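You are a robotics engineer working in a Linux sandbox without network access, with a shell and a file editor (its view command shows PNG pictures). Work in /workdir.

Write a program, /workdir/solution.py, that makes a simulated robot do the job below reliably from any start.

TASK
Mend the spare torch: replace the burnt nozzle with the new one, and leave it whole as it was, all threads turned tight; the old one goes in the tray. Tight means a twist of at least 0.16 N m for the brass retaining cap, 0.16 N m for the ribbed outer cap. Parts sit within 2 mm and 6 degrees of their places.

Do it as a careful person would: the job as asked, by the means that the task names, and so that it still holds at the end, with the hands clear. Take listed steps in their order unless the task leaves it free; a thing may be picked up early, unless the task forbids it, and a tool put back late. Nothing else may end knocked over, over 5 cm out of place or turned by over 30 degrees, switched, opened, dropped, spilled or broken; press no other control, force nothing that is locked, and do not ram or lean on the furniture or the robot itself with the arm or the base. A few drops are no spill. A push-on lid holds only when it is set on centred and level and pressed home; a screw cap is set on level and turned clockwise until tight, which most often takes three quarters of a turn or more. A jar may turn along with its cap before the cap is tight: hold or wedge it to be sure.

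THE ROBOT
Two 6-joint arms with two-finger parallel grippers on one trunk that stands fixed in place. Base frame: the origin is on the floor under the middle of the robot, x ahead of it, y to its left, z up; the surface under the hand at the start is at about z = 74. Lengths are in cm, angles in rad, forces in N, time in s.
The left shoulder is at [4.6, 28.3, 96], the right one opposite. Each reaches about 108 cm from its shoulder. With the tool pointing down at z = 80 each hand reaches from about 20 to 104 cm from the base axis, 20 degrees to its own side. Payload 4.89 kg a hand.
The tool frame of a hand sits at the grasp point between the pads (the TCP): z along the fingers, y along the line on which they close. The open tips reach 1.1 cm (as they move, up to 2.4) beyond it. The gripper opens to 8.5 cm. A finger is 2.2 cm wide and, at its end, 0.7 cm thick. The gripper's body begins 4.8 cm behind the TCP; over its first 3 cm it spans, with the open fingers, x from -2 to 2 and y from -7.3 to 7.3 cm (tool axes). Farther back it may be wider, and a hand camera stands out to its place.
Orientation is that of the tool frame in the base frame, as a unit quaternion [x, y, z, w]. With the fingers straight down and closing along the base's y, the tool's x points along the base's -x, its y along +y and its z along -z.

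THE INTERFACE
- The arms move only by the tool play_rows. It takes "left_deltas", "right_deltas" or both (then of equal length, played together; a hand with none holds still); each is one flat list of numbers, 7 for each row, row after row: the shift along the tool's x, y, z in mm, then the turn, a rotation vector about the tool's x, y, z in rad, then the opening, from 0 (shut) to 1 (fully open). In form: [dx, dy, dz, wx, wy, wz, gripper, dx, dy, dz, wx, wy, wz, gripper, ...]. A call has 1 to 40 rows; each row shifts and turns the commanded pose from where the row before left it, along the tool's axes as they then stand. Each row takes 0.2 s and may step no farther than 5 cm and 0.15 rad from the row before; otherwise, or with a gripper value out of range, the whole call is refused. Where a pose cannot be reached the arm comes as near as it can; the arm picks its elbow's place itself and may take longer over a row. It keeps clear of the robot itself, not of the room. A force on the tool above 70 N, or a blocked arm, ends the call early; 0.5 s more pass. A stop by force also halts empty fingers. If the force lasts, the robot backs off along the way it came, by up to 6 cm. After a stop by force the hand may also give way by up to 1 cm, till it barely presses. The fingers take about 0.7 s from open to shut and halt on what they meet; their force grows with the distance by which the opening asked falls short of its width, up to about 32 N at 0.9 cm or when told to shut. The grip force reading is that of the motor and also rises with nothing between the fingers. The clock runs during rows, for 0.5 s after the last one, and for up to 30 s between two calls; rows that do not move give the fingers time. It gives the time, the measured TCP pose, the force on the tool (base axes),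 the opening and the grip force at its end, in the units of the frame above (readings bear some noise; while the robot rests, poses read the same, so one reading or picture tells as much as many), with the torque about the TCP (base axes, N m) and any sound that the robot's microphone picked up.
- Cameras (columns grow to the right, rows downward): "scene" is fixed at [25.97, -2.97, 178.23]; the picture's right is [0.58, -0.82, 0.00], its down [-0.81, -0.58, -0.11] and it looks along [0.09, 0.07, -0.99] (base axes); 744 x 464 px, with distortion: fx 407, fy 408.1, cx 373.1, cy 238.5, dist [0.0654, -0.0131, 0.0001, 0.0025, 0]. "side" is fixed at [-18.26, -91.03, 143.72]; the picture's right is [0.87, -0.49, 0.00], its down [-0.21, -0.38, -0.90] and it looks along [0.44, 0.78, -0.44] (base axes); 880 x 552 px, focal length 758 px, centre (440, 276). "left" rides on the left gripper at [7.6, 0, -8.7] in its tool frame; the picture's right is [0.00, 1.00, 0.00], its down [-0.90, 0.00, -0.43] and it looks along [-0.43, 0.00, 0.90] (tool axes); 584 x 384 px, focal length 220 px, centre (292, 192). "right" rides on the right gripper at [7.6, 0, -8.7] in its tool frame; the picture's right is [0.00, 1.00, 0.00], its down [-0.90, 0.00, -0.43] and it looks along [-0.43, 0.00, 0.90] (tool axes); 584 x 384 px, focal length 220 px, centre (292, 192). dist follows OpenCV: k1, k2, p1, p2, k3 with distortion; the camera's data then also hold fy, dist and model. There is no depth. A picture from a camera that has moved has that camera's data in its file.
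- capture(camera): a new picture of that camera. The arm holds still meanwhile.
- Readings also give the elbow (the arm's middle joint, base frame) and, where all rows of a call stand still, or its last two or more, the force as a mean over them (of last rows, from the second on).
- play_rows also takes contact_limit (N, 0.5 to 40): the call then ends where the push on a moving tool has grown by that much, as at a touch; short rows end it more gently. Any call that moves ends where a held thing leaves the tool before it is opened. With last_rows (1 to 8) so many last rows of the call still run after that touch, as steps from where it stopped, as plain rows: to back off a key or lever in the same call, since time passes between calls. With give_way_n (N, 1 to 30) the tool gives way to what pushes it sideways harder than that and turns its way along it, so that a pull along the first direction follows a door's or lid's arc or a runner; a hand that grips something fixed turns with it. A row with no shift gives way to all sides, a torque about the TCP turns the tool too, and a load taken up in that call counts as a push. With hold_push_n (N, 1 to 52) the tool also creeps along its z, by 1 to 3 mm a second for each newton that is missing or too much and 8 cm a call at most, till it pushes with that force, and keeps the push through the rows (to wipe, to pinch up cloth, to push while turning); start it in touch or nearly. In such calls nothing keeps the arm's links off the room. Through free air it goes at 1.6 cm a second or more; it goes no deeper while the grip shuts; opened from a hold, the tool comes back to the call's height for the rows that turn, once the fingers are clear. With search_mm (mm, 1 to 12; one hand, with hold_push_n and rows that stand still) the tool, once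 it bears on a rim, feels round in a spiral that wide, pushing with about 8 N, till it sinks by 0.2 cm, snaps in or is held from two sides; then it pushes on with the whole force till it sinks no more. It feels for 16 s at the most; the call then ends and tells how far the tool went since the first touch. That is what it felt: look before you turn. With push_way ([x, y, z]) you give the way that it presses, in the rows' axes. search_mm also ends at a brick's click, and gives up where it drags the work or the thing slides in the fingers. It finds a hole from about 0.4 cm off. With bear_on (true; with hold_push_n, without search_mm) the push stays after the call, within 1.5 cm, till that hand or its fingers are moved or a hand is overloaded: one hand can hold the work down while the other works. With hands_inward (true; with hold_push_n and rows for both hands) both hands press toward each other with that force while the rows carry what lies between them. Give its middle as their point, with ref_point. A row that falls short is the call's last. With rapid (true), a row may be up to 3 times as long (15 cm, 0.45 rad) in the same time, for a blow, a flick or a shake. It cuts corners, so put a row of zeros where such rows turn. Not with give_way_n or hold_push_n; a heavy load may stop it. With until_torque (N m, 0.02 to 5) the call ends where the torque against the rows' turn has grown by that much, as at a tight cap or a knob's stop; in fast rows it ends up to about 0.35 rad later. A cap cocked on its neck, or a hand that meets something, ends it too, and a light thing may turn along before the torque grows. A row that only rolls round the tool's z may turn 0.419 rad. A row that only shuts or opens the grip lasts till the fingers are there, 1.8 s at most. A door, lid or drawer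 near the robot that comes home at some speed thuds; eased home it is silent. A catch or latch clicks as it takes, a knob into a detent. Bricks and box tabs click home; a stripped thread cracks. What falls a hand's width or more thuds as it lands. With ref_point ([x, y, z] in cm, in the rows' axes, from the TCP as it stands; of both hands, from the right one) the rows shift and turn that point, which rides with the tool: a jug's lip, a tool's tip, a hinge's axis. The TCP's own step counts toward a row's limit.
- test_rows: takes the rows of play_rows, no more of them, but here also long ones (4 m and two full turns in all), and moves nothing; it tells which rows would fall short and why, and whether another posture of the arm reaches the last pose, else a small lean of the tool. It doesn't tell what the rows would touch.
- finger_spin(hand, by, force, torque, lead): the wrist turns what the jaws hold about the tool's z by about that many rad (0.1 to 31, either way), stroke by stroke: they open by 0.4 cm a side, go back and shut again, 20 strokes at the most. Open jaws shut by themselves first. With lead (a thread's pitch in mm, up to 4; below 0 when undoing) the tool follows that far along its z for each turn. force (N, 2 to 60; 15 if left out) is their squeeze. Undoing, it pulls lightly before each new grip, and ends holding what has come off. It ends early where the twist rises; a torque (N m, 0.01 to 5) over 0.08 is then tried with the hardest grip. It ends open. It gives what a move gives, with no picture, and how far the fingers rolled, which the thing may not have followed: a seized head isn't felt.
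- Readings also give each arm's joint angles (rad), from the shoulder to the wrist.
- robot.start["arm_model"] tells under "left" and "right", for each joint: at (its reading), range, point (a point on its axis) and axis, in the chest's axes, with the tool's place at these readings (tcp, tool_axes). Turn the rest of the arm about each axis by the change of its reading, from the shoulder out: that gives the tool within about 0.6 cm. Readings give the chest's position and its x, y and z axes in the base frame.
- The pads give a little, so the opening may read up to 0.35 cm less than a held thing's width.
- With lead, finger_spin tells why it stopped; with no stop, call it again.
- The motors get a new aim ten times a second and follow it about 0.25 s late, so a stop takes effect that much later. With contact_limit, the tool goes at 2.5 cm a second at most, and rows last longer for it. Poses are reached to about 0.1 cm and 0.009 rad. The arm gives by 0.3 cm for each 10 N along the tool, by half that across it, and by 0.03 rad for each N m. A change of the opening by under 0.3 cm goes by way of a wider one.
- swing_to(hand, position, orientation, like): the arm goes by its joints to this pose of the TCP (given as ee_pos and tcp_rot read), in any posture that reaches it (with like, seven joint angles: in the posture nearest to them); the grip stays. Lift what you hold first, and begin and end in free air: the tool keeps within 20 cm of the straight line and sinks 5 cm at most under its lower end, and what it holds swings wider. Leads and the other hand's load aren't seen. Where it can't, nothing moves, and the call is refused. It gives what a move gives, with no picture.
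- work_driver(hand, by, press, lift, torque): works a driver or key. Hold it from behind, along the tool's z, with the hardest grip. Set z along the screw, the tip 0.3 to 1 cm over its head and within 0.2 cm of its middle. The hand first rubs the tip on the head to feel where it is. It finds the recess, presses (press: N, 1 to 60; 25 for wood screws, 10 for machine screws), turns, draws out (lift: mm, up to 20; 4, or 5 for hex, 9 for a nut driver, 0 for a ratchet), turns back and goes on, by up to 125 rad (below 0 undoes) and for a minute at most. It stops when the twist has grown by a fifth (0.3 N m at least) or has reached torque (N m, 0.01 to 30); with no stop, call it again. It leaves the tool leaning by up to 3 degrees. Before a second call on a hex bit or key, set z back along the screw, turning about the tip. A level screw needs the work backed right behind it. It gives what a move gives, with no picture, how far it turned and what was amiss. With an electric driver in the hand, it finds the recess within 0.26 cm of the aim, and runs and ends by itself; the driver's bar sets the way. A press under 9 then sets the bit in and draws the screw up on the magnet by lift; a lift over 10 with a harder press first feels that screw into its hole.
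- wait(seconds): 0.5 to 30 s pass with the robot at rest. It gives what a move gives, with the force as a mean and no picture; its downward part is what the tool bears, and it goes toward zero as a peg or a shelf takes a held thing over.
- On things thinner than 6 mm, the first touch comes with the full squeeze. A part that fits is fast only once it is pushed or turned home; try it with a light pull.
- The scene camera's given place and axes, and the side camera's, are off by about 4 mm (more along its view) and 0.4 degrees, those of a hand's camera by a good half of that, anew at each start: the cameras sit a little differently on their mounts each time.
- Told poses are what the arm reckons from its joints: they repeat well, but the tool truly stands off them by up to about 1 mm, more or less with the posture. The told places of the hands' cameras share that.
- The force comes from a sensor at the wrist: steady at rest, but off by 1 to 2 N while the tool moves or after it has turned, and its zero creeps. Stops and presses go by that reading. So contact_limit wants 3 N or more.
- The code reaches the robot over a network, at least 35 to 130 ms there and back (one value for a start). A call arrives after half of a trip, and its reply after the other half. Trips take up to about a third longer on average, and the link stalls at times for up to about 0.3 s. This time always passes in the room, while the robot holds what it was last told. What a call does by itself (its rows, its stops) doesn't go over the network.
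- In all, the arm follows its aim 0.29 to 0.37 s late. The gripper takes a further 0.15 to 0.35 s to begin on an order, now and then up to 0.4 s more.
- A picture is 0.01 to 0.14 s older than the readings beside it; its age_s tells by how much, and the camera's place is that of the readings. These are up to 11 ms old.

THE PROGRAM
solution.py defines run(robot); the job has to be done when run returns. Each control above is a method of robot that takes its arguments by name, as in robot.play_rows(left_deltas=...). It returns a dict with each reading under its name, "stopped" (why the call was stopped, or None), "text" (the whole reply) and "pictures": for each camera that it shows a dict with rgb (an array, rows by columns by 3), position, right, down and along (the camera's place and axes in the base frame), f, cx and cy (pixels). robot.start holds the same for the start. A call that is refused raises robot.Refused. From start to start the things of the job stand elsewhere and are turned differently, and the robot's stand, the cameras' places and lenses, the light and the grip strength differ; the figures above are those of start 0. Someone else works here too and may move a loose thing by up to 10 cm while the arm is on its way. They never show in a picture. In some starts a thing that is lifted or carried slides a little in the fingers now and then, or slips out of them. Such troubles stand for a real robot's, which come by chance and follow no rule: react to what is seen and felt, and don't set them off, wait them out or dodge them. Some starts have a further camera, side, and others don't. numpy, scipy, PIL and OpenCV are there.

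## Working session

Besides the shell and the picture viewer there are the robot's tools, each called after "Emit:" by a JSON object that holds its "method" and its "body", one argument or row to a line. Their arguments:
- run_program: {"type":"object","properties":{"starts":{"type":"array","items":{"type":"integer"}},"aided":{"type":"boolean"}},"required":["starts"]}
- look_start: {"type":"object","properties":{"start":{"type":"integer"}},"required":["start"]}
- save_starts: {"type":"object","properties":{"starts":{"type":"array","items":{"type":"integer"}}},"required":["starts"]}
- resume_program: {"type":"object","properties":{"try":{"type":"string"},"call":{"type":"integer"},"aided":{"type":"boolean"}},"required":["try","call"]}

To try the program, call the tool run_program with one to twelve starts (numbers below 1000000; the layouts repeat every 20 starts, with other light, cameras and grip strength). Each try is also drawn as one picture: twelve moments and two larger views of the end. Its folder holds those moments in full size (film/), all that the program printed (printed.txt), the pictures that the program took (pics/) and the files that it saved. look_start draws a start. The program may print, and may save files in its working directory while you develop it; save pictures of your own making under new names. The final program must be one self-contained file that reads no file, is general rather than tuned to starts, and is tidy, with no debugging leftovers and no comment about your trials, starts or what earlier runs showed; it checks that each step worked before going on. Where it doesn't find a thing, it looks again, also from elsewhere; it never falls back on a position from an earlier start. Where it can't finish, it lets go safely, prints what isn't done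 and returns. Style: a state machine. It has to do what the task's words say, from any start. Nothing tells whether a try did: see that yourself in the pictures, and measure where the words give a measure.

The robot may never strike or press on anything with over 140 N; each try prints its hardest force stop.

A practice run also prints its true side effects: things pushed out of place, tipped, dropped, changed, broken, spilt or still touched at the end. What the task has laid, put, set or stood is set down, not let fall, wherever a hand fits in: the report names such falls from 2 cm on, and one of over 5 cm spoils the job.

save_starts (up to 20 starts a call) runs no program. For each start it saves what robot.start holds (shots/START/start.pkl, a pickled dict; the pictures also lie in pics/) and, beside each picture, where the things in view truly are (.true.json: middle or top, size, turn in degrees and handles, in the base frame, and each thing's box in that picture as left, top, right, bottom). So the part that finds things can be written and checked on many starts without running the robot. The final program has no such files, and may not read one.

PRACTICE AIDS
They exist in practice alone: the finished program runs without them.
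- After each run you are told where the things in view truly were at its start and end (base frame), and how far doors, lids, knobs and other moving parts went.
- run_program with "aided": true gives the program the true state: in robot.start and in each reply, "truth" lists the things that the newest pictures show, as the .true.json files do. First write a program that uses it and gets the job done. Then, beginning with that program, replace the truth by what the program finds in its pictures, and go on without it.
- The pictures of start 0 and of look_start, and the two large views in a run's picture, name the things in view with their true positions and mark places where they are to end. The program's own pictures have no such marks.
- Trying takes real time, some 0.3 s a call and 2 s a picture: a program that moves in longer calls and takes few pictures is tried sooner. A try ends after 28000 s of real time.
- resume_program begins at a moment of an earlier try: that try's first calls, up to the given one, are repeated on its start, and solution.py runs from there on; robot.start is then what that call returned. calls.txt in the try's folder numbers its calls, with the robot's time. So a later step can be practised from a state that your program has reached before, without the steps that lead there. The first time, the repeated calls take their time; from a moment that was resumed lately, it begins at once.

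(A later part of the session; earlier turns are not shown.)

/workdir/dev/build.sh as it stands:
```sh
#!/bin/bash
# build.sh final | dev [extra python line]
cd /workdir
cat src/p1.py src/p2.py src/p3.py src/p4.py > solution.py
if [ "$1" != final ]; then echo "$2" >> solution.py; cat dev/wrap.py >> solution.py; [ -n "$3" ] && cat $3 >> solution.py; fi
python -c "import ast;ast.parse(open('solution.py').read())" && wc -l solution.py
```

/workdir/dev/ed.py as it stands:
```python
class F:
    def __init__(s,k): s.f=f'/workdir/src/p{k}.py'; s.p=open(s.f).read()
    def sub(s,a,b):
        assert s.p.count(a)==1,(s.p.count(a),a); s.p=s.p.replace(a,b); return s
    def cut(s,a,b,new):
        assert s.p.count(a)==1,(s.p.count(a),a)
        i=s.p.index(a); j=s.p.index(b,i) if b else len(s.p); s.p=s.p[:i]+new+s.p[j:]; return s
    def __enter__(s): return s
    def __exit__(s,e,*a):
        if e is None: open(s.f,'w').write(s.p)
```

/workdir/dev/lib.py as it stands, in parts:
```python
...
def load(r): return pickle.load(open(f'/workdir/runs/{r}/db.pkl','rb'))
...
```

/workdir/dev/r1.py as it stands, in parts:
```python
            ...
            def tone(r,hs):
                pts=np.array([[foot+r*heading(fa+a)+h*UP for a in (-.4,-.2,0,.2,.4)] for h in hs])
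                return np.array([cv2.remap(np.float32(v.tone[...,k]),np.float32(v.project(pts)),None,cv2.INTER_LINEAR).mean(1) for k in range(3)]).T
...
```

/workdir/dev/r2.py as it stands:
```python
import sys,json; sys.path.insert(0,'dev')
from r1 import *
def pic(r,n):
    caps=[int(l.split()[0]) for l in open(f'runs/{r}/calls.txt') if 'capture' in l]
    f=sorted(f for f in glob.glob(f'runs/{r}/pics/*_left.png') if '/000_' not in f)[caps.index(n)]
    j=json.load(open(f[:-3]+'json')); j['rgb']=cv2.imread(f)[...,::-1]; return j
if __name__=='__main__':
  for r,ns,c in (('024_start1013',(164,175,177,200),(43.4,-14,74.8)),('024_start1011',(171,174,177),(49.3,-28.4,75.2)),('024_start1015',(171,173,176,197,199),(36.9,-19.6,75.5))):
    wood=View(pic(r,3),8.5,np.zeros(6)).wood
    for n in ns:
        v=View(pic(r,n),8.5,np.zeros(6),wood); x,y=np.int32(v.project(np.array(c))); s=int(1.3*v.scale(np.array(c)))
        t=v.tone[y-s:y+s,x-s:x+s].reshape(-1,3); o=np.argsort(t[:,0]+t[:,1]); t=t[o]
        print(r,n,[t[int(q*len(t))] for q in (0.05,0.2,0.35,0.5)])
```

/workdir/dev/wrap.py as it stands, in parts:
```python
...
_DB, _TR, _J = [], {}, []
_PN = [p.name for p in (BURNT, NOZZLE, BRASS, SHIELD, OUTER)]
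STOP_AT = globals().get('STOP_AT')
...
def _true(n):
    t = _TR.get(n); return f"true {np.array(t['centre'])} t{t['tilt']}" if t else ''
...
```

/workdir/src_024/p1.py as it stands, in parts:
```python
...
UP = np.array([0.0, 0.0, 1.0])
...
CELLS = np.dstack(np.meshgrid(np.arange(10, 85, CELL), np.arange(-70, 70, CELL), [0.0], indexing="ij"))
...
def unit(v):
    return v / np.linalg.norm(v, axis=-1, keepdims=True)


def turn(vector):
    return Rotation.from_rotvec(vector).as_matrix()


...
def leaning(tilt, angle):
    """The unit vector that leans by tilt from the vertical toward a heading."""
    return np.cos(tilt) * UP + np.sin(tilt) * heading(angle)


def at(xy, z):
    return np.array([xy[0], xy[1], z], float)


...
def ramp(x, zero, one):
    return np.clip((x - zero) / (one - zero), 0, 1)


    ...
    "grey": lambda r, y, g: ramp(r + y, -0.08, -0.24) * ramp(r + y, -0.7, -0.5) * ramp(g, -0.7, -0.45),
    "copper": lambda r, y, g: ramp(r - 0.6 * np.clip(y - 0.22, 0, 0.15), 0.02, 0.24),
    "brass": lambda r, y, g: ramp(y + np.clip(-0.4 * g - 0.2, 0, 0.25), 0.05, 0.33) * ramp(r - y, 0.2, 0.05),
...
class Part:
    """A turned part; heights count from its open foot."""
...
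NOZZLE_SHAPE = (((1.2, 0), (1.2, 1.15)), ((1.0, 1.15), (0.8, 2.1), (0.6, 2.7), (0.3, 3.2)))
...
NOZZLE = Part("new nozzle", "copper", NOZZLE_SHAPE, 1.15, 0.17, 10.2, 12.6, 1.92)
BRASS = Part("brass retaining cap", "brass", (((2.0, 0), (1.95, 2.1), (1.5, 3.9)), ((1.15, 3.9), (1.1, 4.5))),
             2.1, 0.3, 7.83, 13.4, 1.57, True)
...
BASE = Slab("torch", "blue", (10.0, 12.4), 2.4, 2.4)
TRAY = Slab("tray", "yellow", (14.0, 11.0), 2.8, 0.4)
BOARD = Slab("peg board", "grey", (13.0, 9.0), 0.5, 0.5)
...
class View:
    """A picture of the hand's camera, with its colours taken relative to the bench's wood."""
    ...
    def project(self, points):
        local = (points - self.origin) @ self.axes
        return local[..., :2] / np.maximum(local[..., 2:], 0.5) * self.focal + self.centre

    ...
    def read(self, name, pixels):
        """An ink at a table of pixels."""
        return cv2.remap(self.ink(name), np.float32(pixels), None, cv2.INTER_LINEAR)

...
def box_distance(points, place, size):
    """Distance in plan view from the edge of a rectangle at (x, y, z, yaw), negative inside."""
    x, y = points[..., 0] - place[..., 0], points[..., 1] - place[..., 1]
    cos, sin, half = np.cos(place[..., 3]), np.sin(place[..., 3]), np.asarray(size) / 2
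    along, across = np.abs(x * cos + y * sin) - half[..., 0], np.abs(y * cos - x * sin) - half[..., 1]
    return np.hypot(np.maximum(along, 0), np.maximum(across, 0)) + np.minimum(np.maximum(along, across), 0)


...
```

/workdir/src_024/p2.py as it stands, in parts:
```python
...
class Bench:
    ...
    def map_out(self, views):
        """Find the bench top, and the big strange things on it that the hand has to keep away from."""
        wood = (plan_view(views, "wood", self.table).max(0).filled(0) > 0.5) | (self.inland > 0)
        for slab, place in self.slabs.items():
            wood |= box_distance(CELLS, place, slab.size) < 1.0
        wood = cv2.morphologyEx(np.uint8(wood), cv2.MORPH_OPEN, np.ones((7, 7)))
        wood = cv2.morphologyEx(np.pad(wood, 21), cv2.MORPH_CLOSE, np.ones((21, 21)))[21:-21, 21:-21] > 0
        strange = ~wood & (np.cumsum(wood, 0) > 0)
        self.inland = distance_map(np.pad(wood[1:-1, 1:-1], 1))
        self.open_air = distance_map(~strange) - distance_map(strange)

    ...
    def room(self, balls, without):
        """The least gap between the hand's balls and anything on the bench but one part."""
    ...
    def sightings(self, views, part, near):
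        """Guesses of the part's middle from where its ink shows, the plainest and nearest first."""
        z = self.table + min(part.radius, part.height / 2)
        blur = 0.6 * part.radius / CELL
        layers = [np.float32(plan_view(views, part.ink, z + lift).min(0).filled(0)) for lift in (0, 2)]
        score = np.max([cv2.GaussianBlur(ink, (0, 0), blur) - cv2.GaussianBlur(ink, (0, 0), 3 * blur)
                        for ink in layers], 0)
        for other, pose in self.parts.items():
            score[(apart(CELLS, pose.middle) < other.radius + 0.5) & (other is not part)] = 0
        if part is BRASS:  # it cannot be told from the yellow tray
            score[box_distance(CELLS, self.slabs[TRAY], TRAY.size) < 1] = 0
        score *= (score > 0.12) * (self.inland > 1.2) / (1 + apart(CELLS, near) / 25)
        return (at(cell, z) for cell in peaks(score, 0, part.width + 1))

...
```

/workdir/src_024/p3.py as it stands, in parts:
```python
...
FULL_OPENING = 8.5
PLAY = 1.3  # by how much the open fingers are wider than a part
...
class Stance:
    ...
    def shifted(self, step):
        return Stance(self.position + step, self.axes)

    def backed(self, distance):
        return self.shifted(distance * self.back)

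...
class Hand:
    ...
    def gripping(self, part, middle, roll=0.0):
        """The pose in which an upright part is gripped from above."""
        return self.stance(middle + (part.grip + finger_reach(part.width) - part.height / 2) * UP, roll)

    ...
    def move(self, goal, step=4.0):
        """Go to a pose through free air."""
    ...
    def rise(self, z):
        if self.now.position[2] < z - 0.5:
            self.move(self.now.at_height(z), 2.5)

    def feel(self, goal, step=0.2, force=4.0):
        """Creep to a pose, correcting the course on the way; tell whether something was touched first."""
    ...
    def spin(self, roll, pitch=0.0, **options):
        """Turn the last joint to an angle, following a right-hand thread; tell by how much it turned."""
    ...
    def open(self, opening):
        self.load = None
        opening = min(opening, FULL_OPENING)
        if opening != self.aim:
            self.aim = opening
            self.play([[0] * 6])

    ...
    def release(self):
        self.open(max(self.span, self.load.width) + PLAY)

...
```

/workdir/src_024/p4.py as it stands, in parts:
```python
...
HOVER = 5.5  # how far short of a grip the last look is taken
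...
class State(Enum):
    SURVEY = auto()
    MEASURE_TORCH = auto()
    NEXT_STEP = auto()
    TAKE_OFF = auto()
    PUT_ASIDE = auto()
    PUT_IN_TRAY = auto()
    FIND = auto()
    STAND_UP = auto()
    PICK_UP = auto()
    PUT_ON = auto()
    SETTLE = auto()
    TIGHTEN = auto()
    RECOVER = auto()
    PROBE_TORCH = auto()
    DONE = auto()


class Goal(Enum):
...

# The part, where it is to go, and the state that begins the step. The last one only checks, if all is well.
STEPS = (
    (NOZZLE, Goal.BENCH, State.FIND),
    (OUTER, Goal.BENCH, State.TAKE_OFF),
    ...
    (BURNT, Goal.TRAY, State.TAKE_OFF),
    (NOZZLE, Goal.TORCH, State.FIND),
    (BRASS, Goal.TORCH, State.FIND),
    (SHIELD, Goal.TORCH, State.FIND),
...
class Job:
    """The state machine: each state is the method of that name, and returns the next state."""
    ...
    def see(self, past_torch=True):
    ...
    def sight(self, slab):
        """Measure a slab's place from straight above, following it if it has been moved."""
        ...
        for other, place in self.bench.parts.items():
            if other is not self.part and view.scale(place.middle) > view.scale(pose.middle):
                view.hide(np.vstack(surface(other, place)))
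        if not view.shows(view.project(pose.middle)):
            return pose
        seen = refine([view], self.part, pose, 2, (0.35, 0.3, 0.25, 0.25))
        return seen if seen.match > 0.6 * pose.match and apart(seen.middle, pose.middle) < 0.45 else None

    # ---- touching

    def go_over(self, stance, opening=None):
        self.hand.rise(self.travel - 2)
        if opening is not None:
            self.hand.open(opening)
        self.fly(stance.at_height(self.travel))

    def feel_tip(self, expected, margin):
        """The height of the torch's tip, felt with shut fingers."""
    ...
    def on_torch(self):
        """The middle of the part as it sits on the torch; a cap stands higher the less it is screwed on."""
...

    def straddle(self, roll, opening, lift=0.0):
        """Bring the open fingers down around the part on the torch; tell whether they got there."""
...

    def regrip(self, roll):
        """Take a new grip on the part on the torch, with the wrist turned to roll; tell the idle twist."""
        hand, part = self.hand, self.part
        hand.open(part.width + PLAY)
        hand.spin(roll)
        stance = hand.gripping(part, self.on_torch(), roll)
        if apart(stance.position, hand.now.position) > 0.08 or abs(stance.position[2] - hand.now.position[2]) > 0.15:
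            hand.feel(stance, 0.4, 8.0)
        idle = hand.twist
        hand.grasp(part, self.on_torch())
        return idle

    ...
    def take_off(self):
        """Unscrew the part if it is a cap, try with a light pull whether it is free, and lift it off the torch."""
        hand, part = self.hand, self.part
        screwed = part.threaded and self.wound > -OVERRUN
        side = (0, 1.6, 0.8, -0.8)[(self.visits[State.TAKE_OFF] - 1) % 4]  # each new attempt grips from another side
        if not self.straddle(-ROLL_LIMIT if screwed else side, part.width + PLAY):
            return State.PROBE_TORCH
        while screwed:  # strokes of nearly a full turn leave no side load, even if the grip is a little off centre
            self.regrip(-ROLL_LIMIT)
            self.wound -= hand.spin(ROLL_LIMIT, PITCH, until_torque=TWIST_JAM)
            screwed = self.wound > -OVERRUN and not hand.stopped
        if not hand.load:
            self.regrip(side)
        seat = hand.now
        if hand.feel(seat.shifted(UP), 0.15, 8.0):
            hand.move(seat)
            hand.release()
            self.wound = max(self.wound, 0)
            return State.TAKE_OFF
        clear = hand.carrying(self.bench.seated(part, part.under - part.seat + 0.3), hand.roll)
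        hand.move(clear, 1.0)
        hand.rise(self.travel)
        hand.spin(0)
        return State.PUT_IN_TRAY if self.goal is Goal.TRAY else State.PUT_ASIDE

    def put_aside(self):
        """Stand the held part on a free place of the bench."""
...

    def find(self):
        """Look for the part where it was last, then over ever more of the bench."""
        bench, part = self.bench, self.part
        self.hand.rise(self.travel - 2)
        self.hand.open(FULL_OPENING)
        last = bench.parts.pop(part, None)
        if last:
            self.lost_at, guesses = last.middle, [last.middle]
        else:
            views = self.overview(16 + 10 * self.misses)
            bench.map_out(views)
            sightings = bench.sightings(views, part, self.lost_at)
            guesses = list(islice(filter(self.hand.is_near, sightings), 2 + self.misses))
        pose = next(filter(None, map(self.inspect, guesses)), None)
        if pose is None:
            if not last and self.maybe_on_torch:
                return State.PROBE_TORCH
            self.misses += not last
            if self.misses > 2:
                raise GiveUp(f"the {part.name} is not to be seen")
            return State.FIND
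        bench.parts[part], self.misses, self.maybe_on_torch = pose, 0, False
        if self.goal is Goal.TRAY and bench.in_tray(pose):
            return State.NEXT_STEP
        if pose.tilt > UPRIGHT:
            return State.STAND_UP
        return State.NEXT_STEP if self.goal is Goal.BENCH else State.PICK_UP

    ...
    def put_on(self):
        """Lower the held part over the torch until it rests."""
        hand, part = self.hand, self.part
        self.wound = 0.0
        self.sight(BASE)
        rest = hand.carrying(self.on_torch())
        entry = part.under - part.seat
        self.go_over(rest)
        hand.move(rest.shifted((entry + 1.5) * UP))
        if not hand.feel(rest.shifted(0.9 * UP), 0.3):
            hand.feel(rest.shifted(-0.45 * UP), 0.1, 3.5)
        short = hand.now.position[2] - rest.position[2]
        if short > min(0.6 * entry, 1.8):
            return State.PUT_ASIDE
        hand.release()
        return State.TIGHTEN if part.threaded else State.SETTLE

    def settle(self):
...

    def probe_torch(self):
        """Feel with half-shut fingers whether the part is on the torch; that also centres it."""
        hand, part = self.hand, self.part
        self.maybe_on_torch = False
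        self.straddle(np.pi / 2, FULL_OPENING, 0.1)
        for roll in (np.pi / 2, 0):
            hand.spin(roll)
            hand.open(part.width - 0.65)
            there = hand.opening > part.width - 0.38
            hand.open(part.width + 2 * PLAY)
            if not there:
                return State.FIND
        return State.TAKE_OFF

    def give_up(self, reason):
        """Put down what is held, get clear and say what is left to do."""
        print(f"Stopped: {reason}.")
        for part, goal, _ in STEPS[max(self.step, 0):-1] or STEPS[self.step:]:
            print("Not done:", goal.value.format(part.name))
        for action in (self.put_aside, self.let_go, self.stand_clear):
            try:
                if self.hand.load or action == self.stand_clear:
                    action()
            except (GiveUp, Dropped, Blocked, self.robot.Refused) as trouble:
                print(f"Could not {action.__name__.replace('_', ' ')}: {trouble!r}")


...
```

View /workdir/pics/m1.png

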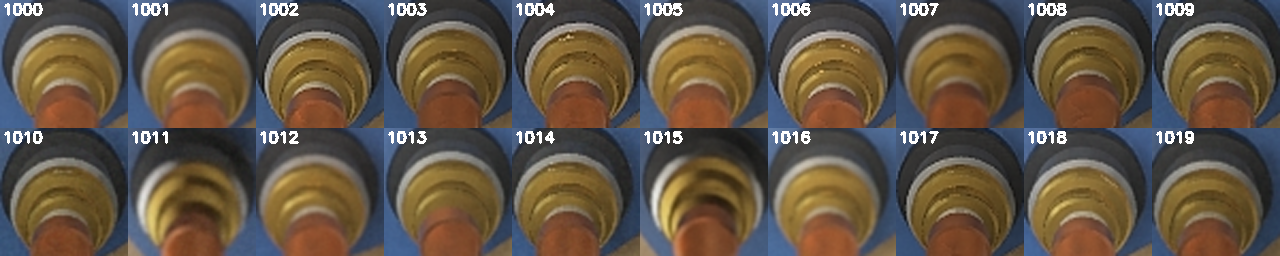

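```bash
cd /workdir && cat > dev/e6.py <<'E'
import sys; sys.path.insert(0,'/workdir/dev')
from ed import F
with F(1) as f:
    f.sub('''    "copper": lambda''','''    "pale": lambda r, y, g: ramp(r + y, 0.28, 0.12) * ramp(g, -0.8, -0.55),
    "copper": lambda''')
    f.sub('''BRASS = Part(''','''RING = Part("swirl ring", "grey", (((1.05, 0), (1.05, 1.0)), ((0.8, 1.0), (0.8, 1.7))), 1.0, 0.25, 9.2, 12.6, 1.57)
BRASS = Part(''')
with F(2) as f:
    f.sub('''        if part is BRASS:  # it cannot be told from the yellow tray
            score[box_distance(CELLS, self.slabs[TRAY], TRAY.size) < 1] = 0
''','''        for slab, place in self.slabs.items():
            if (part, slab) in ((BRASS, TRAY), (RING, BOARD)):  # these are of one colour
                score[box_distance(CELLS, place, slab.size) < 1] = 0
''')
with F(4) as f:
    f.sub('''    FIND = auto()
''','''    CHECK_RING = auto()
    FIND = auto()
''')
    f.sub('''# The part, where it is to go, and the state that begins the step. The last one only checks, if all is well.
''','''# The part, where it is to go, and the state that begins the step.
# If all is well, the ring's step and the last one only check.
''')
    f.sub('''    (NOZZLE, Goal.TORCH, State.FIND),
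''','''    (RING, Goal.TORCH, State.CHECK_RING),
    (NOZZLE, Goal.TORCH, State.FIND),
''')
    f.sub('''    # ---- touching
''','''    def sees_ring(self):
        """Whether a look from over the torch shows the swirl ring's pale wall, and not brass, right above its seat."""
        view = self.see(past_torch=False)
        foot = at(self.bench.axis, self.bench.table + RING.seat)
        facing = RING.radius * unit(at(view.origin - foot, 0))
        wall = np.array([[foot + turn(angle * UP) @ facing + height * UP for angle in np.linspace(-0.5, 0.5, 5)]
                         for height in (0.4, 0.6, 0.8)])
        return view.read("pale", view.project(wall)).mean() > 0.5

    # ---- touching
''')
    f.sub('''    def regrip(self, roll):''','''    def feels_part(self):
        """Whether half-shut fingers feel the part on the torch; that also centres it."""
        hand, part = self.hand, self.part
        self.straddle(np.pi / 2, FULL_OPENING, 0.1)
        for roll in (np.pi / 2, 0):
            hand.spin(roll)
            hand.open(part.width - 0.65)
            there = hand.opening > part.width - 0.38
            hand.open(part.width + 2 * PLAY)
            if not there:
                return False
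        return True

    def regrip(self, roll):''')
    f.cut('''    def probe_torch(self):''','''    def give_up(''','''    def probe_torch(self):
        """Feel whether a part that has gone astray is on the torch."""
        self.maybe_on_torch = False
        return State.TAKE_OFF if self.feels_part() else State.FIND

''')
    f.sub('''        side = (0, 1.6, 0.8, -0.8)[(self.visits[State.TAKE_OFF] - 1) % 4]  # each new attempt grips from another side
''','''        attempt = self.visits[State.TAKE_OFF] - 1
        side = (0, 1.6, 0.8, -0.8)[attempt % 4]
''')
    f.sub('''            return State.TAKE_OFF
        clear = hand''','''            return State.TAKE_OFF
        if part.shape is NOZZLE_SHAPE:  # the swirl ring may cling to it; at this height the electrode still guides both
            hand.move(seat.shifted(2 * UP), 0.3)
            if not self.sees_ring() and attempt < 5:
                hand.feel(seat)
                hand.release()
                return State.TAKE_OFF
        clear = hand''')
    f.sub('''    def find(self):''','''    def check_ring(self):
        """Make sure, by eye or else by touch, that the swirl ring is on the torch."""
        self.sight(BASE)
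        stance = self.hand.gripping(RING, self.on_torch()).backed(HOVER)
        self.go_over(stance, FULL_OPENING)
        self.hand.move(stance)
        if self.sees_ring() or self.feels_part():
            return State.NEXT_STEP
        print("The swirl ring is not on the torch.")
        return State.FIND

    def find(self):''')
    f.sub('''        return State.TIGHTEN if part.threaded else State.SETTLE
''','''        if part is RING:
            return State.CHECK_RING
        return State.TIGHTEN if part.threaded else State.SETTLE
''')
    f.sub('''            print("Not done:", goal.value.format(part.name))
''','''            if part is not RING or self.part is RING:
                print("Not done:", goal.value.format(part.name))
''')
E
python dev/e6.py && sed -i "s/for p in (BURNT, NOZZLE, BRASS, SHIELD, OUTER)\]/for p in (BURNT, NOZZLE, BRASS, SHIELD, OUTER, RING)]/" dev/wrap.py && cat >> dev/wrap.py <<'E'
_rd = View.read
def _read(s, name, pixels):
    r = _rd(s, name, pixels)
    if name == 'pale': print(f"    PALE {r.mean():.2f} tone", np.array([cv2.remap(np.float32(s.tone[..., k]), np.float32(pixels), None, cv2.INTER_LINEAR).mean() for k in range(3)]), _true('swirl ring'))
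    return r
View.read = _read
E
cat dev/chaos.py; cat > dev/r3.py <<'E'
import sys,json; sys.path.insert(0,'dev')
from r2 import *
wood=View(pic('024_start1011',3),8.5,np.zeros(6)).wood
for r,k in (('025',4),('025',-1),('026',1),('026',-1),('027',0),('027',3),('027',4)):
    f=sorted(glob.glob(f'runs/{r}_start1011/pics/*_left.png'))[k]; j=json.load(open(f[:-3]+'json')); j['rgb']=cv2.imread(f)[...,::-1]
    v=View(j,2.4,np.zeros(6),wood)
    print(r,k,v.wood-wood,' '.join(f"{v.tone[y,289:296,:2].sum(1).mean():.2f}/{v.tone[y,289:296,2].mean():.1f}" for y in range(188,212,2)))
E
python dev/r3.py
```

```text
# ---- dev only: let go of parts in the air to exercise the recovery
_DROPS = Counter(); _RNG = []
def _chaos(name):
    f = getattr(Job, name)
    @functools.wraps(f)
    def g(self):
        if not _RNG: _RNG.append(np.random.default_rng(int(self.robot.start['pictures']['left']['rgb'].sum()) + CHAOS_SEED))
        rng, hand = _RNG[0], self.hand
        if _DROPS[self.step] < 1 and rng.random() < CHAOS_P:
            _DROPS[self.step] += 1
            if rng.random() < 0.2:
                xy, back = self.bench.axis + rng.normal(0, 0.25, 2), leaning(rng.uniform(0, 0.1), rng.uniform(0, 6.3))
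            else:
                xy, back = self.bench.axis + [rng.normal(0, 2.5), rng.uniform(-16, 16)], leaning(rng.uniform(0.1, 0.45), rng.uniform(0, 6.3))
            st = hand.stance(at(xy, self.travel), 0, back)
            if self.room(st, hand.opening) > 0.3:
                hand.move(st); part = hand.load; hand.release(); hand.move(hand.stance(st.position)); hand.open(0); hand.load = part
                t = _TR[part.name]
                print(f"CHAOS {part.name} from {xy - self.bench.axis} -> {np.array(t['centre']) - at(self.bench.axis, 74)} tilt {t['tilt']} call {self.robot.n-1}")
                raise Dropped
        return f(self)
    setattr(Job, name, g)
for _n in ('put_aside', 'put_on', 'put_in_tray'): _chaos(_n)
025 4 [-0.01 -0.01 -0.06] 0.39/-0.2 0.43/-0.3 0.15/-0.3 -0.14/-0.1 -0.19/-0.0 -0.20/0.0 -0.22/0.0 -0.23/0.0 -0.22/0.1 -0.24/0.0 -0.21/-0.1 0.05/-0.4
025 -1 [-0.01 -0.01 -0.06] 0.41/-0.2 0.46/-0.3 0.18/-0.3 -0.12/-0.1 -0.19/-0.0 -0.21/0.0 -0.23/0.0 -0.23/0.0 -0.22/0.0 -0.22/0.0 -0.21/-0.1 0.04/-0.4
026 1 [-0.01 -0.01 -0.1 ] 0.51/-0.4 0.42/-0.3 0.38/-0.2 0.46/-0.4 0.46/-0.5 0.45/-0.5 0.42/-0.6 0.26/-0.6 -0.11/-0.2 -0.20/0.0 -0.18/0.0 -0.03/-0.2
026 -1 [-0.01 -0.02 -0.05] 0.52/-0.4 0.43/-0.2 0.39/-0.2 0.45/-0.4 0.43/-0.5 0.42/-0.5 0.39/-0.6 0.18/-0.5 -0.14/-0.1 -0.20/0.0 -0.18/0.0 -0.02/-0.2
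027 0 [-0.01 -0.02 -0.08] 0.47/-0.5 0.42/-0.3 0.39/-0.2 0.45/-0.4 0.45/-0.5 0.44/-0.5 0.43/-0.6 0.26/-0.6 -0.09/-0.2 -0.18/0.0 -0.18/0.0 -0.02/-0.2
027 3 [-0.01 -0.02 -0.06] 0.53/-0.5 0.46/-0.3 0.40/-0.2 0.41/-0.3 0.36/-0.4 0.04/-0.3 -0.17/-0.1 -0.21/-0.0 -0.21/-0.0 -0.21/-0.1 -0.20/-0.1 -0.03/-0.3
027 4 [-0.01 -0.01 -0.1 ] 0.43/-0.3 0.36/-0.1 0.41/-0.2 0.42/-0.4 0.41/-0.5 0.34/-0.5 -0.03/-0.2 -0.19/0.0 -0.19/0.0 -0.20/0.0 -0.15/-0.1 0.12/-0.5
```

```bash
cd /workdir && dev/build.sh dev "STOP_AT=6"
```

```text
1571 solution.py
```

Emit:
{"method": "run_program", "body": {
  "starts": [1011,1013,1015],
  "aided": true
}}

```text
start 1011: the program ran to its end; ended at 322 s after 220 calls; force stops 0; side effects: none; picture: runs/028_start1011/film.png
truly, at the start (base frame, cm): new nozzle middle [42.8, 29.8, 75.6], turned -126.0 degrees; torch shield middle [48.0, 0.0, 86.9], turned -90.0 degrees; ribbed outer cap middle [48.0, 0.0, 83.9], turned -90.0 degrees; tip tray top [44.7, -23.9, 74.4], turned -98.0 degrees; nozzle peg board middle [43.2, 19.1, 75.0], turned -93.0 degrees; spare torch head middle [48.0, 0.0, 79.6], turned -90.0 degrees; torch leaflet middle [76.1, 1.5, 87.3], turned -75.0 degrees; tray middle [44.7, -23.9, 75.4], turned -98.0 degrees
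truly, at the end (base frame, cm): swirl ring middle [48.0, -0.1, 84.1], turned -89.0 degrees; new nozzle middle [48.0, -0.1, 85.8], turned -162.0 degrees; torch shield middle [50.3, 30.0, 75.1], turned -56.0 degrees; brass retaining cap middle [42.0, -12.0, 76.2], turned -58.0 degrees; ribbed outer cap middle [50.3, -12.8, 77.2], turned -54.0 degrees; burnt nozzle middle [44.7, -24.1, 76.0], turned -107.0 degrees; tip tray top [44.7, -23.9, 74.4], turned -98.0 degrees; spare torch head middle [48.0, 0.0, 79.6], turned -90.0 degrees; nozzle peg board middle [43.2, 19.1, 75.0], turned -93.0 degrees; torch leaflet middle [76.1, 1.5, 87.3], turned -75.0 degrees; tray middle [44.7, -23.9, 75.4], turned -98.0 degrees

start 1013: the program ran to its end; ended at 339 s after 238 calls; force stops 0; side effects: none; picture: runs/028_start1013/film.png
truly, at the start (base frame, cm): new nozzle middle [27.5, 20.0, 75.6], turned 91.0 degrees; torch shield middle [38.0, 0.0, 86.9], turned -90.0 degrees; ribbed outer cap middle [38.0, 0.0, 83.9], turned -90.0 degrees; tip tray top [38.4, -20.7, 74.4], turned -97.0 degrees; torch leaflet middle [64.3, -8.8, 87.3], turned -78.0 degrees; tray middle [38.4, -20.7, 75.4], turned -97.0 degrees; black rest button middle [52.4, -48.8, 76.3], turned -90.0 degrees; blue heel post middle [57.8, -48.8, 76.7], turned -90.0 degrees; nozzle peg board middle [38.7, 22.4, 75.0], turned -114.0 degrees; spare torch head middle [38.0, 0.0, 79.6], turned -90.0 degrees; red guide post middle [68.6, -48.8, 78.3], turned -90.0 degrees; brass locating pin middle [52.4, -54.2, 77.0], turned -90.0 degrees
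truly, at the end (base frame, cm): swirl ring middle [38.0, -0.1, 84.1], turned -84.0 degrees; new nozzle middle [38.0, -0.1, 85.8], turned 72.0 degrees; torch shield middle [52.5, 26.4, 75.1], turned -55.0 degrees; brass retaining cap middle [44.7, 31.6, 76.2], turned -9.0 degrees; ribbed outer cap middle [34.0, 12.4, 77.2], turned -41.0 degrees; burnt nozzle middle [38.4, -20.9, 76.0], turned 171.0 degrees; tip tray top [38.4, -20.7, 74.4], turned -97.0 degrees; spare torch head middle [38.0, 0.0, 79.6], turned -90.0 degrees; tray middle [38.4, -20.7, 75.4], turned -97.0 degrees; nozzle peg board middle [38.7, 22.4, 75.0], turned -114.0 degrees; torch leaflet middle [64.3, -8.8, 87.3], turned -78.0 degrees

start 1015: the program ran to its end; ended at 393 s after 256 calls; force stops 0; side effects: none; picture: runs/028_start1015/film.png
truly, at the start (base frame, cm): new nozzle middle [52.8, 12.1, 75.6], turned -54.0 degrees; torch shield middle [43.0, 5.0, 86.9], turned -90.0 degrees; ribbed outer cap middle [43.0, 5.0, 83.9], turned -90.0 degrees; tip tray top [37.0, -16.0, 74.4], turned -55.0 degrees; torch leaflet middle [67.0, 11.6, 87.3], turned -87.0 degrees; black rest button middle [57.4, -43.8, 76.3], turned -90.0 degrees; tray middle [37.0, -16.0, 75.4], turned -55.0 degrees; blue heel post middle [62.8, -43.8, 76.7], turned -90.0 degrees; nozzle peg board middle [41.5, 21.5, 75.0], turned -107.0 degrees; spare torch head middle [43.0, 5.0, 79.6], turned -90.0 degrees; brass locating pin middle [57.4, -49.2, 77.0], turned -90.0 degrees; black rest button middle [62.8, -49.2, 76.3], turned -90.0 degrees; red guide post middle [73.6, -43.8, 78.3], turned -90.0 degrees; blue heel post middle [68.2, -49.2, 76.7], turned -90.0 degrees; black rest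 button middle [57.4, -54.6, 76.3], turned -90.0 degrees; post rack middle [65.5, -49.2, 74.9], turned -90.0 degrees
truly, at the end (base frame, cm): swirl ring middle [43.0, 5.1, 84.1], turned -89.0 degrees; new nozzle middle [43.0, 5.0, 85.8], turned -65.0 degrees; torch shield middle [47.2, -7.6, 75.1], turned -98.0 degrees; ribbed outer cap middle [40.8, 33.2, 77.2], turned -8.0 degrees; burnt nozzle middle [37.0, -16.0, 76.0], turned -103.0 degrees; tip tray top [37.0, -16.0, 74.4], turned -55.0 degrees; spare torch head middle [43.0, 5.0, 79.6], turned -90.0 degrees; nozzle peg board middle [41.5, 21.5, 75.0], turned -107.0 degrees; torch leaflet middle [67.0, 11.6, 87.3], turned -87.0 degrees; tray middle [37.0, -16.0, 75.4], turned -55.0 degrees
```

```bash
cd /workdir && for r in runs/028_*; do echo "-- $r"; awk '/^== take_off \[burnt/,0' $r/printed.txt | grep "^==\|PALE\|!! moved\|^The\|^END\|CRASH\|Error" | sed 's/ \+/ /g' | cut -c1-150; done
```

```text
-- runs/028_start1011
== take_off [burnt nozzle] t=231.0 call 147
 PALE 1.00 tone [-0.08 -0.1 -0.02] true [48. 0. 84.1] t0
== put_in_tray [burnt nozzle] t=249.3 call 161
== find [burnt nozzle] t=262.7 call 172
== check_ring [swirl ring] t=270.9 call 182
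 PALE 1.00 tone [-0.07 -0.09 -0.04] true [48. 0. 84.1] t0
== find [new nozzle] t=277.5 call 187
== pick_up [new nozzle] t=285.2 call 194
== put_on [new nozzle] t=299.3 call 203
== settle [new nozzle] t=312.8 call 212
END {'new nozzle': ([48.0, -0.1, 85.8], 0), 'torch shield': ([50.3, 30.0, 75.1], 0), 'ribbed outer cap': ([50.3, -12.8, 77.2], 0), 'burnt nozzle': ([4
-- runs/028_start1013
== take_off [burnt nozzle] t=227.6 call 150
 PALE 0.00 tone [ 0.12 0.36 -0.32] true [38. -0.1 85.9] t8
 !! moved swirl ring [38.0, -0.1, 85.9] -> [38.0, -0.1, 85.2] tilt 0
 !! moved swirl ring [38.0, -0.1, 85.2] -> [38.0, 0.0, 84.1] tilt 0
 !! moved burnt nozzle [37.9, -0.1, 87.0] -> [38.0, 0.0, 85.8] tilt 0
== take_off [burnt nozzle] t=247.9 call 164
 PALE 1.00 tone [-0.09 -0.1 -0.06] true [38. 0. 84.1] t0
== put_in_tray [burnt nozzle] t=267.1 call 179
== find [burnt nozzle] t=279.5 call 188
== check_ring [swirl ring] t=288.0 call 197
 PALE 1.00 tone [-0.07 -0.09 0.04] true [38. 0. 84.1] t0
== find [new nozzle] t=294.4 call 202
== pick_up [new nozzle] t=302.1 call 212
== put_on [new nozzle] t=315.8 call 221
== settle [new nozzle] t=329.4 call 230
END {'new nozzle': ([38.0, -0.1, 85.8], 0), 'torch shield': ([52.5, 26.4, 75.1], 0), 'ribbed outer cap': ([34.0, 12.4, 77.2], 0), 'burnt nozzle': ([38
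-- runs/028_start1015
== take_off [burnt nozzle] t=298.7 call 186
 PALE 1.00 tone [-0.09 -0.11 -0.03] true [43. 5.1 84.1] t0
== put_in_tray [burnt nozzle] t=319.8 call 200
== find [burnt nozzle] t=333.3 call 209
== check_ring [swirl ring] t=341.8 call 218
 PALE 1.00 tone [-0.09 -0.11 -0.01] true [43. 5.1 84.1] t0
== find [new nozzle] t=348.6 call 223
== pick_up [new nozzle] t=355.6 call 230
== put_on [new nozzle] t=369.9 call 239
== settle [new nozzle] t=382.9 call 248
END {'new nozzle': ([43.0, 5.0, 85.8], 0), 'torch shield': ([47.2, -7.6, 75.1], 0), 'ribbed outer cap': ([40.8, 33.2, 77.2], 0), 'burnt nozzle': ([37.
```

```bash
cd /workdir && cat > dev/chaos3.py <<'E'
# ---- dev only: lose the ring, to exercise its recovery
_LEFT = [ROUNDS]; _RNG = []
_ns = Job.next_step
def _next(self):
    if self.step in (4, 5) and _LEFT[0]:
        _LEFT[0] -= 1; self.step = 4; state = _ns(self)
        if not _RNG: _RNG.append(np.random.default_rng(int(self.robot.start['pictures']['left']['rgb'].sum()) + CHAOS_SEED))
        rng, hand = _RNG[0], self.hand
        try:
            self.visits[State.TAKE_OFF] = 1; self.take_off()
            for _ in range(30):
                xy = self.bench.axis + rng.uniform(0.3, 1.1) * (self.bench.slabs[TRAY][:2] - self.bench.axis) + [rng.uniform(0, 4), 0]
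                st = hand.stance(at(xy, self.travel), 0, leaning(rng.uniform(0, 0.25), rng.uniform(0, 6.3)))
                if self.room(st, hand.opening) > 0.3: break
            hand.move(st); hand.release(); hand.move(hand.stance(st.position))
        except Dropped:
            hand.open(4)
        hand.rise(self.travel); self.see()
        t = _TR['swirl ring']; print(f"CHAOS ring -> {np.array(t['centre']) - at(self.bench.axis, 74)} tilt {t['tilt']} call {self.robot.n-1}")
        self.visits.clear()
        return state
    return _ns(self)
Job.next_step = _next
E
cat > dev/d.sh <<'E'
#!/bin/bash
for r in "$@"; do echo "-- $r"; awk '/^CHAOS/,0' $r/printed.txt | grep "^==\|^CHAOS\|PALE\|fit_part swirl\|^Stopped\|^A move\|not in the fingers\|CRASH\|Error\|look_again None" | sed 's/ \+/ /g; s/\[ /[/g; s/ \]/]/g; s/ fit_part swirl ring:/ fit/; s/tone \[[^]]*\] //' | awk '/^== /{printf " %s", $2; next} /^CHAOS/{printf "\n%s\n", $0; next} {printf " %s\n", substr($0,1,110)}' | grep -v '^$'; echo; done
E
chmod +x dev/d.sh; dev/build.sh dev "STOP_AT=6; ROUNDS=4; CHAOS_SEED=0" dev/chaos3.py
```

```text
1594 solution.py
```

Emit:
{"method": "run_program", "body": {
  "starts": [1011,1013,1007],
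  "aided": true
}}

```text
start 1011: the program ran to its end; ended at 634 s after 483 calls; force stops 0; side effects: trim rest0 tipped; trim rest2 tipped; trim locator0 tipped; trim guide0 tipped; trim guide1 tipped; trim heel0 tipped; picture: runs/029_start1011/film.png
truly, at the start (base frame, cm): new nozzle middle [42.8, 29.8, 75.6], turned -126.0 degrees; torch shield middle [48.0, 0.0, 86.9], turned -90.0 degrees; ribbed outer cap middle [48.0, 0.0, 83.9], turned -90.0 degrees; tip tray top [44.7, -23.9, 74.4], turned -98.0 degrees; nozzle peg board middle [43.2, 19.1, 75.0], turned -93.0 degrees; spare torch head middle [48.0, 0.0, 79.6], turned -90.0 degrees; torch leaflet middle [76.1, 1.5, 87.3], turned -75.0 degrees; tray middle [44.7, -23.9, 75.4], turned -98.0 degrees
truly, at the end (base frame, cm): torch electrode middle [48.0, 0.0, 84.9], turned -80.0 degrees; swirl ring middle [48.6, -22.4, 75.5], turned -123.0 degrees; new nozzle middle [42.8, 29.8, 75.6], turned -126.0 degrees; torch shield middle [50.8, 30.0, 75.1], turned -56.0 degrees; brass retaining cap middle [42.1, -12.0, 76.2], turned -60.0 degrees; ribbed outer cap middle [50.4, -12.7, 77.2], turned -55.0 degrees; burnt nozzle middle [44.8, -24.1, 76.0], turned 162.0 degrees; tip tray top [44.7, -23.9, 74.4], turned -98.0 degrees; spare torch head middle [48.0, 0.0, 79.6], turned -90.0 degrees; torch leaflet middle [76.5, -37.2, 87.3], turned -21.0 degrees; tray middle [44.7, -23.9, 75.4], turned -98.0 degrees

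start 1013: the program ran to its end; ended at 701 s after 537 calls; force stops 2, the hardest at 84 N; side effects: trim rest2 tipped; trim locator0 tipped; trim locator1 tipped; trim guide0 tipped; trim guide1 tipped; trim heel0 tipped; picture: runs/029_start1013/film.png
truly, at the start (base frame, cm): new nozzle middle [27.5, 20.0, 75.6], turned 91.0 degrees; torch shield middle [38.0, 0.0, 86.9], turned -90.0 degrees; ribbed outer cap middle [38.0, 0.0, 83.9], turned -90.0 degrees; tip tray top [38.4, -20.7, 74.4], turned -97.0 degrees; torch leaflet middle [64.3, -8.8, 87.3], turned -78.0 degrees; tray middle [38.4, -20.7, 75.4], turned -97.0 degrees; black rest button middle [52.4, -48.8, 76.3], turned -90.0 degrees; blue heel post middle [57.8, -48.8, 76.7], turned -90.0 degrees; nozzle peg board middle [38.7, 22.4, 75.0], turned -114.0 degrees; spare torch head middle [38.0, 0.0, 79.6], turned -90.0 degrees; red guide post middle [68.6, -48.8, 78.3], turned -90.0 degrees; brass locating pin middle [52.4, -54.2, 77.0], turned -90.0 degrees
truly, at the end (base frame, cm): swirl ring middle [38.5, -16.8, 75.2], turned -7.0 degrees; new nozzle middle [27.5, 20.0, 75.6], turned 91.0 degrees; torch shield middle [52.4, 26.4, 75.1], turned -54.0 degrees; brass retaining cap middle [44.7, 31.6, 76.2], turned -11.0 degrees; ribbed outer cap middle [34.0, 12.4, 77.2], turned -38.0 degrees; burnt nozzle middle [38.2, -20.9, 76.0], turned -103.0 degrees; tip tray top [38.2, -20.8, 74.4], turned -97.0 degrees; torch leaflet middle [54.8, -42.5, 88.9], turned 1.0 degrees; black rest button middle [52.0, -51.8, 76.3], turned -78.0 degrees; blue heel post middle [55.2, -52.9, 77.0], turned -64.0 degrees; tray middle [38.2, -20.8, 75.4], turned -97.0 degrees; black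 rest button middle [57.8, -56.9, 76.9], turned -101.0 degrees; brass locating pin middle [50.7, -59.8, 77.0], turned -179.0 degrees; blue heel post middle [64.7, -55.3, 77.0], turned -6.0 degrees; post rack middle [60.0, -57.2, 74.9], turned -90.0 degrees; red guide post middle [67.9, -55.8, 77.0], turned 175.0 degrees

start 1007: the program ran to its end; ended at 920 s after 656 calls; force stops 0; side effects: none; picture: runs/029_start1007/film.png
truly, at the start (base frame, cm): new nozzle middle [36.1, 31.5, 75.6], turned -147.0 degrees; torch shield middle [38.0, 0.0, 86.9], turned -90.0 degrees; ribbed outer cap middle [38.0, 0.0, 83.9], turned -90.0 degrees; tip tray top [43.1, -21.1, 74.4], turned -78.0 degrees; torch leaflet middle [66.5, -8.8, 87.3], turned -84.0 degrees; tray middle [43.1, -21.1, 75.4], turned -78.0 degrees; spare torch head middle [38.0, 0.0, 79.6], turned -90.0 degrees; nozzle peg board middle [37.2, 16.6, 75.0], turned -87.0 degrees
truly, at the end (base frame, cm): torch electrode middle [38.0, 0.0, 84.9], turned -89.0 degrees; swirl ring middle [46.3, -22.5, 75.2], turned 106.0 degrees; new nozzle middle [36.1, 31.5, 75.6], turned -147.0 degrees; torch shield middle [35.9, -11.5, 75.1], turned -100.0 degrees; brass retaining cap middle [55.8, 31.6, 76.2], turned -10.0 degrees; ribbed outer cap middle [48.6, 25.6, 77.2], turned -11.0 degrees; burnt nozzle middle [43.1, -21.1, 76.0], turned -63.0 degrees; tip tray top [43.1, -21.1, 74.4], turned -78.0 degrees; torch leaflet middle [66.5, -8.8, 87.3], turned -84.0 degrees; spare torch head middle [38.0, 0.0, 79.6], turned -90.0 degrees; nozzle peg board middle [37.2, 16.6, 75.0], turned -87.0 degrees; tray middle [43.1, -21.1, 75.4], turned -78.0 degrees
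```

```bash
cd /workdir && dev/d.sh runs/029_*
```

```text
-- runs/029_start1007
CHAOS ring -> [8.09 -21.52 1.5] tilt 90 call 281
 check_ring  PALE 0.00 true [46.2 -21.6 75.5] t90
 find find find  fit [46.26 -21.65 75.4] tilt 90 head -22 match 0.72 | true [46.2 -21.6 75.5] t90
 stand_up find  fit [43.7 33.86 74.8] tilt 0 head 0 match 0.74 | true [43.6 34. 74.8] t0
 pick_up put_on check_ring  PALE 1.00 true [38. 0. 84.1] t0
 take_off
CHAOS ring -> [-5.91 -11.85 1.1] tilt 90 call 437
 check_ring  PALE 0.00 true [32.2 -11.9 75.1] t90
 find  fit [32.27 -12.03 75.] tilt 90 head 40 match 0.88 | true [32.2 -11.9 75.1] t90
 stand_up find  fit [43.96 34.32 74.8] tilt 0 head 0 match 0.76 | true [43.9 34.4 74.8] t0
 pick_up put_on check_ring  PALE 1.00 true [38. 0. 84.1] t0
 take_off
CHAOS ring -> [8.21 -22.41 1.2] tilt 0 call 538
 check_ring  PALE 0.00 true [46.3 -22.5 75.2] t0
 find find find Stopped: the swirl ring is not to be seen.

-- runs/029_start1011
CHAOS ring -> [-1.29 -10.9 0.8] tilt 0 call 209
 check_ring  PALE 0.00 true [46.7 -11. 74.8] t0
 find  fit [46.55 -11.13 74.83] tilt 180 head -9 match 0.74 | true [46.7 -11. 74.8] t0
 stand_up find  fit [57.26 35.12 74.83] tilt 0 head 0 match 0.77 | true [57.3 35.2 74.8] t0
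 pick_up put_on check_ring  PALE 1.00 true [48. 0. 84.1] t0
 take_off
CHAOS ring -> [0.62 -22.29 1.5] tilt 90 call 306
 check_ring  PALE 0.00 true [48.6 -22.4 75.5] t90
 find  fit [70.47 -16.31 74.83] tilt 0 head 0 match 0.53 | true [48.6 -22.4 75.5] t90
 find  fit [66.49 -4.09 74.83] tilt 0 head 0 match 0.52 | true [48.6 -22.4 75.5] t90
  fit [67.27 -7.62 74.83] tilt 0 head 0 match 0.49 | true [48.6 -22.4 75.5] t90
  fit [62.52 11.76 74.83] tilt 0 head 0 match 0.55 | true [48.6 -22.4 75.5] t90
 pick_up find  fit [63.84 12.75 74.83] tilt 0 head 0 match 0.54 | true [48.6 -22.4 75.5] t90
 find find find Stopped: the swirl ring is not to be seen.

-- runs/029_start1013
CHAOS ring -> [2.04 -10.32 0.8] tilt 0 call 196
 check_ring  PALE 0.00 true [40. -10.5 74.8] t0
 find  fit [39.89 -10.7 74.82] tilt 0 head 0 match 0.74 | true [40. -10.5 74.8] t0
 pick_up put_on put_aside find  fit [52.45 34.61 74.82] tilt 0 head 0 match 0.72 | true [52.5 34.8 74.8] t0
 pick_up put_on put_aside find  fit [52.76 34.61 74.82] tilt 0 head 0 match 0.73 | true [52.8 34.7 74.8] t0
 pick_up put_on put_aside find  fit [52.7 34.71 74.82] tilt 0 head 0 match 0.74 | true [52.8 34.8 74.8] t0
 pick_up put_on check_ring  PALE 1.00 true [38. -0.1 84.1] t0
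 take_off
CHAOS ring -> [0.66 -16.55 1.2] tilt 0 call 362
 check_ring  PALE 0.00 true [38.6 -16.7 75.2] t0
 find  fit [51.61 9.05 74.82] tilt 0 head 0 match 0.57 | true [38.6 -16.7 75.2] t0
 pick_up find find find find A move failed: stopped in row 7 (left hand): the force on the tool passed its limit at 77 N (the readings are 
 recover find A move failed: stopped in row 4 (left hand): the force on the tool passed its limit at 84 N (the readings are 
 recover find  fit [33.41 -26.98 74.82] tilt 180 head -69 match 0.55 | true [38.5 -16.8 75.2] t0
  fit [32.89 -30.6 74.82] tilt 0 head 0 match 0.48 | true [38.5 -16.8 75.2] t0
  fit [33.97 -45.56 74.82] tilt 0 head 0 match 0.49 | true [38.5 -16.8 75.2] t0
  fit [34.16 -43.17 74.82] tilt 0 head 0 match 0.48 | true [38.5 -16.8 75.2] t0
 Stopped: the swirl ring is not to be seen.
```

```bash
cd /workdir && for r in 029_start1011 029_start1013; do echo "-- $r"; grep -m1 -B14 -A2 "moved torch leaflet" runs/$r/printed.txt | sed 's/ \+/ /g; s/ part \[.*//' | cut -c1-140; grep "moved torch leaflet" runs/$r/printed.txt | sed 's/ \+/ /g' | head -4; done
```

```text
-- 029_start1011
 .325 pic 61
 .327 t463.2 n5 p[ 55.56 -21.15 105.96] b[-0. 0.] q7 -0.00 op 8.51 F[0.9 1.5 7.9] Mz 0.02
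 .328 pic 62
 .329 t466.1 n10 p[ 57.21 13.84 106.06] b[0. 0.] q7 0.01 op 8.51 F[1.2 0.1 5.8] Mz 0.04
 .330 pic 63
 .331 t467.9 n5 p[ 41.98 13.09 105.93] b[-0. -0.01] q7 0.00 op 8.51 F[1.3 0.9 6.3] Mz 0.03
 .332 pic 64
 find_slab torch n=4 [47.86 0.29 76.38 -0. ] 0.84
 find_slab tray n=4 [ 44.6 -23.92 76.78 3. ] 0.93
 find_slab peg board n=4 [43.05 19.1 74.48 -0.05] 0.94
 .333 t470.6 n7 p[59.28 18.79 91.98] b[0. 0.01] q7 -0.00 op 8.51 F[0.8 1.4 5.6] Mz 0.02
 .334 pic 65
 .335 t472.4 n5 p[69.83 27.31 92.01] b[-0. 0.] q7 0.00 op 8.51 F[0.8 0.5 4.6] Mz 0.01 
 .336 pic 66
 !! moved torch leaflet [76.1, 1.5, 87.3] -> [76.0, -5.4, 87.3] tilt 0
 .337 t474.6 n7 p[66.14 7.15 91.95] b[ 0. -0.01] q7 0.01 op 8.51 F[1. 1.2 5.6] Mz 0.01 
 .338 pic 67
 !! moved torch leaflet [76.1, 1.5, 87.3] -> [76.0, -5.4, 87.3] tilt 0
 !! moved torch leaflet [76.0, -5.4, 87.3] -> [76.4, -5.2, 87.3] tilt 0
 !! moved torch leaflet [76.4, -5.2, 87.3] -> [76.8, -4.9, 87.3] tilt 0
 !! moved torch leaflet [76.9, -4.9, 87.3] -> [77.5, -4.4, 87.3] tilt 0
-- 029_start1013
 .440 pic 94
 .442 t595.4 n4 p[ 42.58 -32.47 106.01] b[-0. 0.] q7 -0.00 op 8.51 F[-0.3 -1.6 1.3] Mz -0.02
 .443 pic 95
 .444 t599.4 n16 p[ 47.3 24.82 106.11] b[ 0.01 -0. ] q7 0.00 op 8.51 F[-0.9 -0.3 -1.4] Mz -0.01
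 .445 pic 96
 .447 t601.3 n5 p[ 32.46 24.37 105.91] b[-0.01 -0. ] q7 0.01 op 8.51 F[-0.5 -1.2 -0.7] Mz 0.0
 .448 pic 97
 find_slab torch n=4 [37.98 -0.66 76.37 0. ] 0.78
 find_slab tray n=4 [ 38.31 -20.78 76.77 3.02] 0.93
 find_slab peg board n=4 [38.52 22.32 74.47 2.73] 0.95
 .449 t604.1 n8 p[48.56 10.78 91.91] b[ 0. -0.] q7 -0.00 op 8.51 F[-0.3 -1.2 -0.2] Mz -0.02
 .450 pic 98
 .451 t605.9 n5 p[60.56 17.24 91.98] b[0. 0.] q7 0.00 op 8.51 F[-0.6 -0.6 -0.7] Mz 0.0
 .452 pic 99
 !! moved torch leaflet [64.4, -8.8, 87.3] -> [60.3, -25.9, 87.9] tilt 4
 .453 t608.1 n7 p[53.06 -1.98 92.05] b[0. 0.] q7 0.00 op 8.51 F[-0.9 0.7 0.2] Mz 0.02 
 !! moved burnt nozzle [38.4, -20.7, 76.0] -> [38.2, -20.9, 76.0] tilt 0
 !! moved torch leaflet [64.4, -8.8, 87.3] -> [60.3, -25.9, 87.9] tilt 4
 !! moved torch leaflet [60.3, -25.9, 87.9] -> [61.1, -25.4, 87.3] tilt 0
 !! moved torch leaflet [61.1, -25.4, 87.3] -> [61.3, -25.7, 87.3] tilt 0
 !! moved torch leaflet [61.3, -25.7, 87.3] -> [68.1, -23.1, 87.3] tilt 0
```

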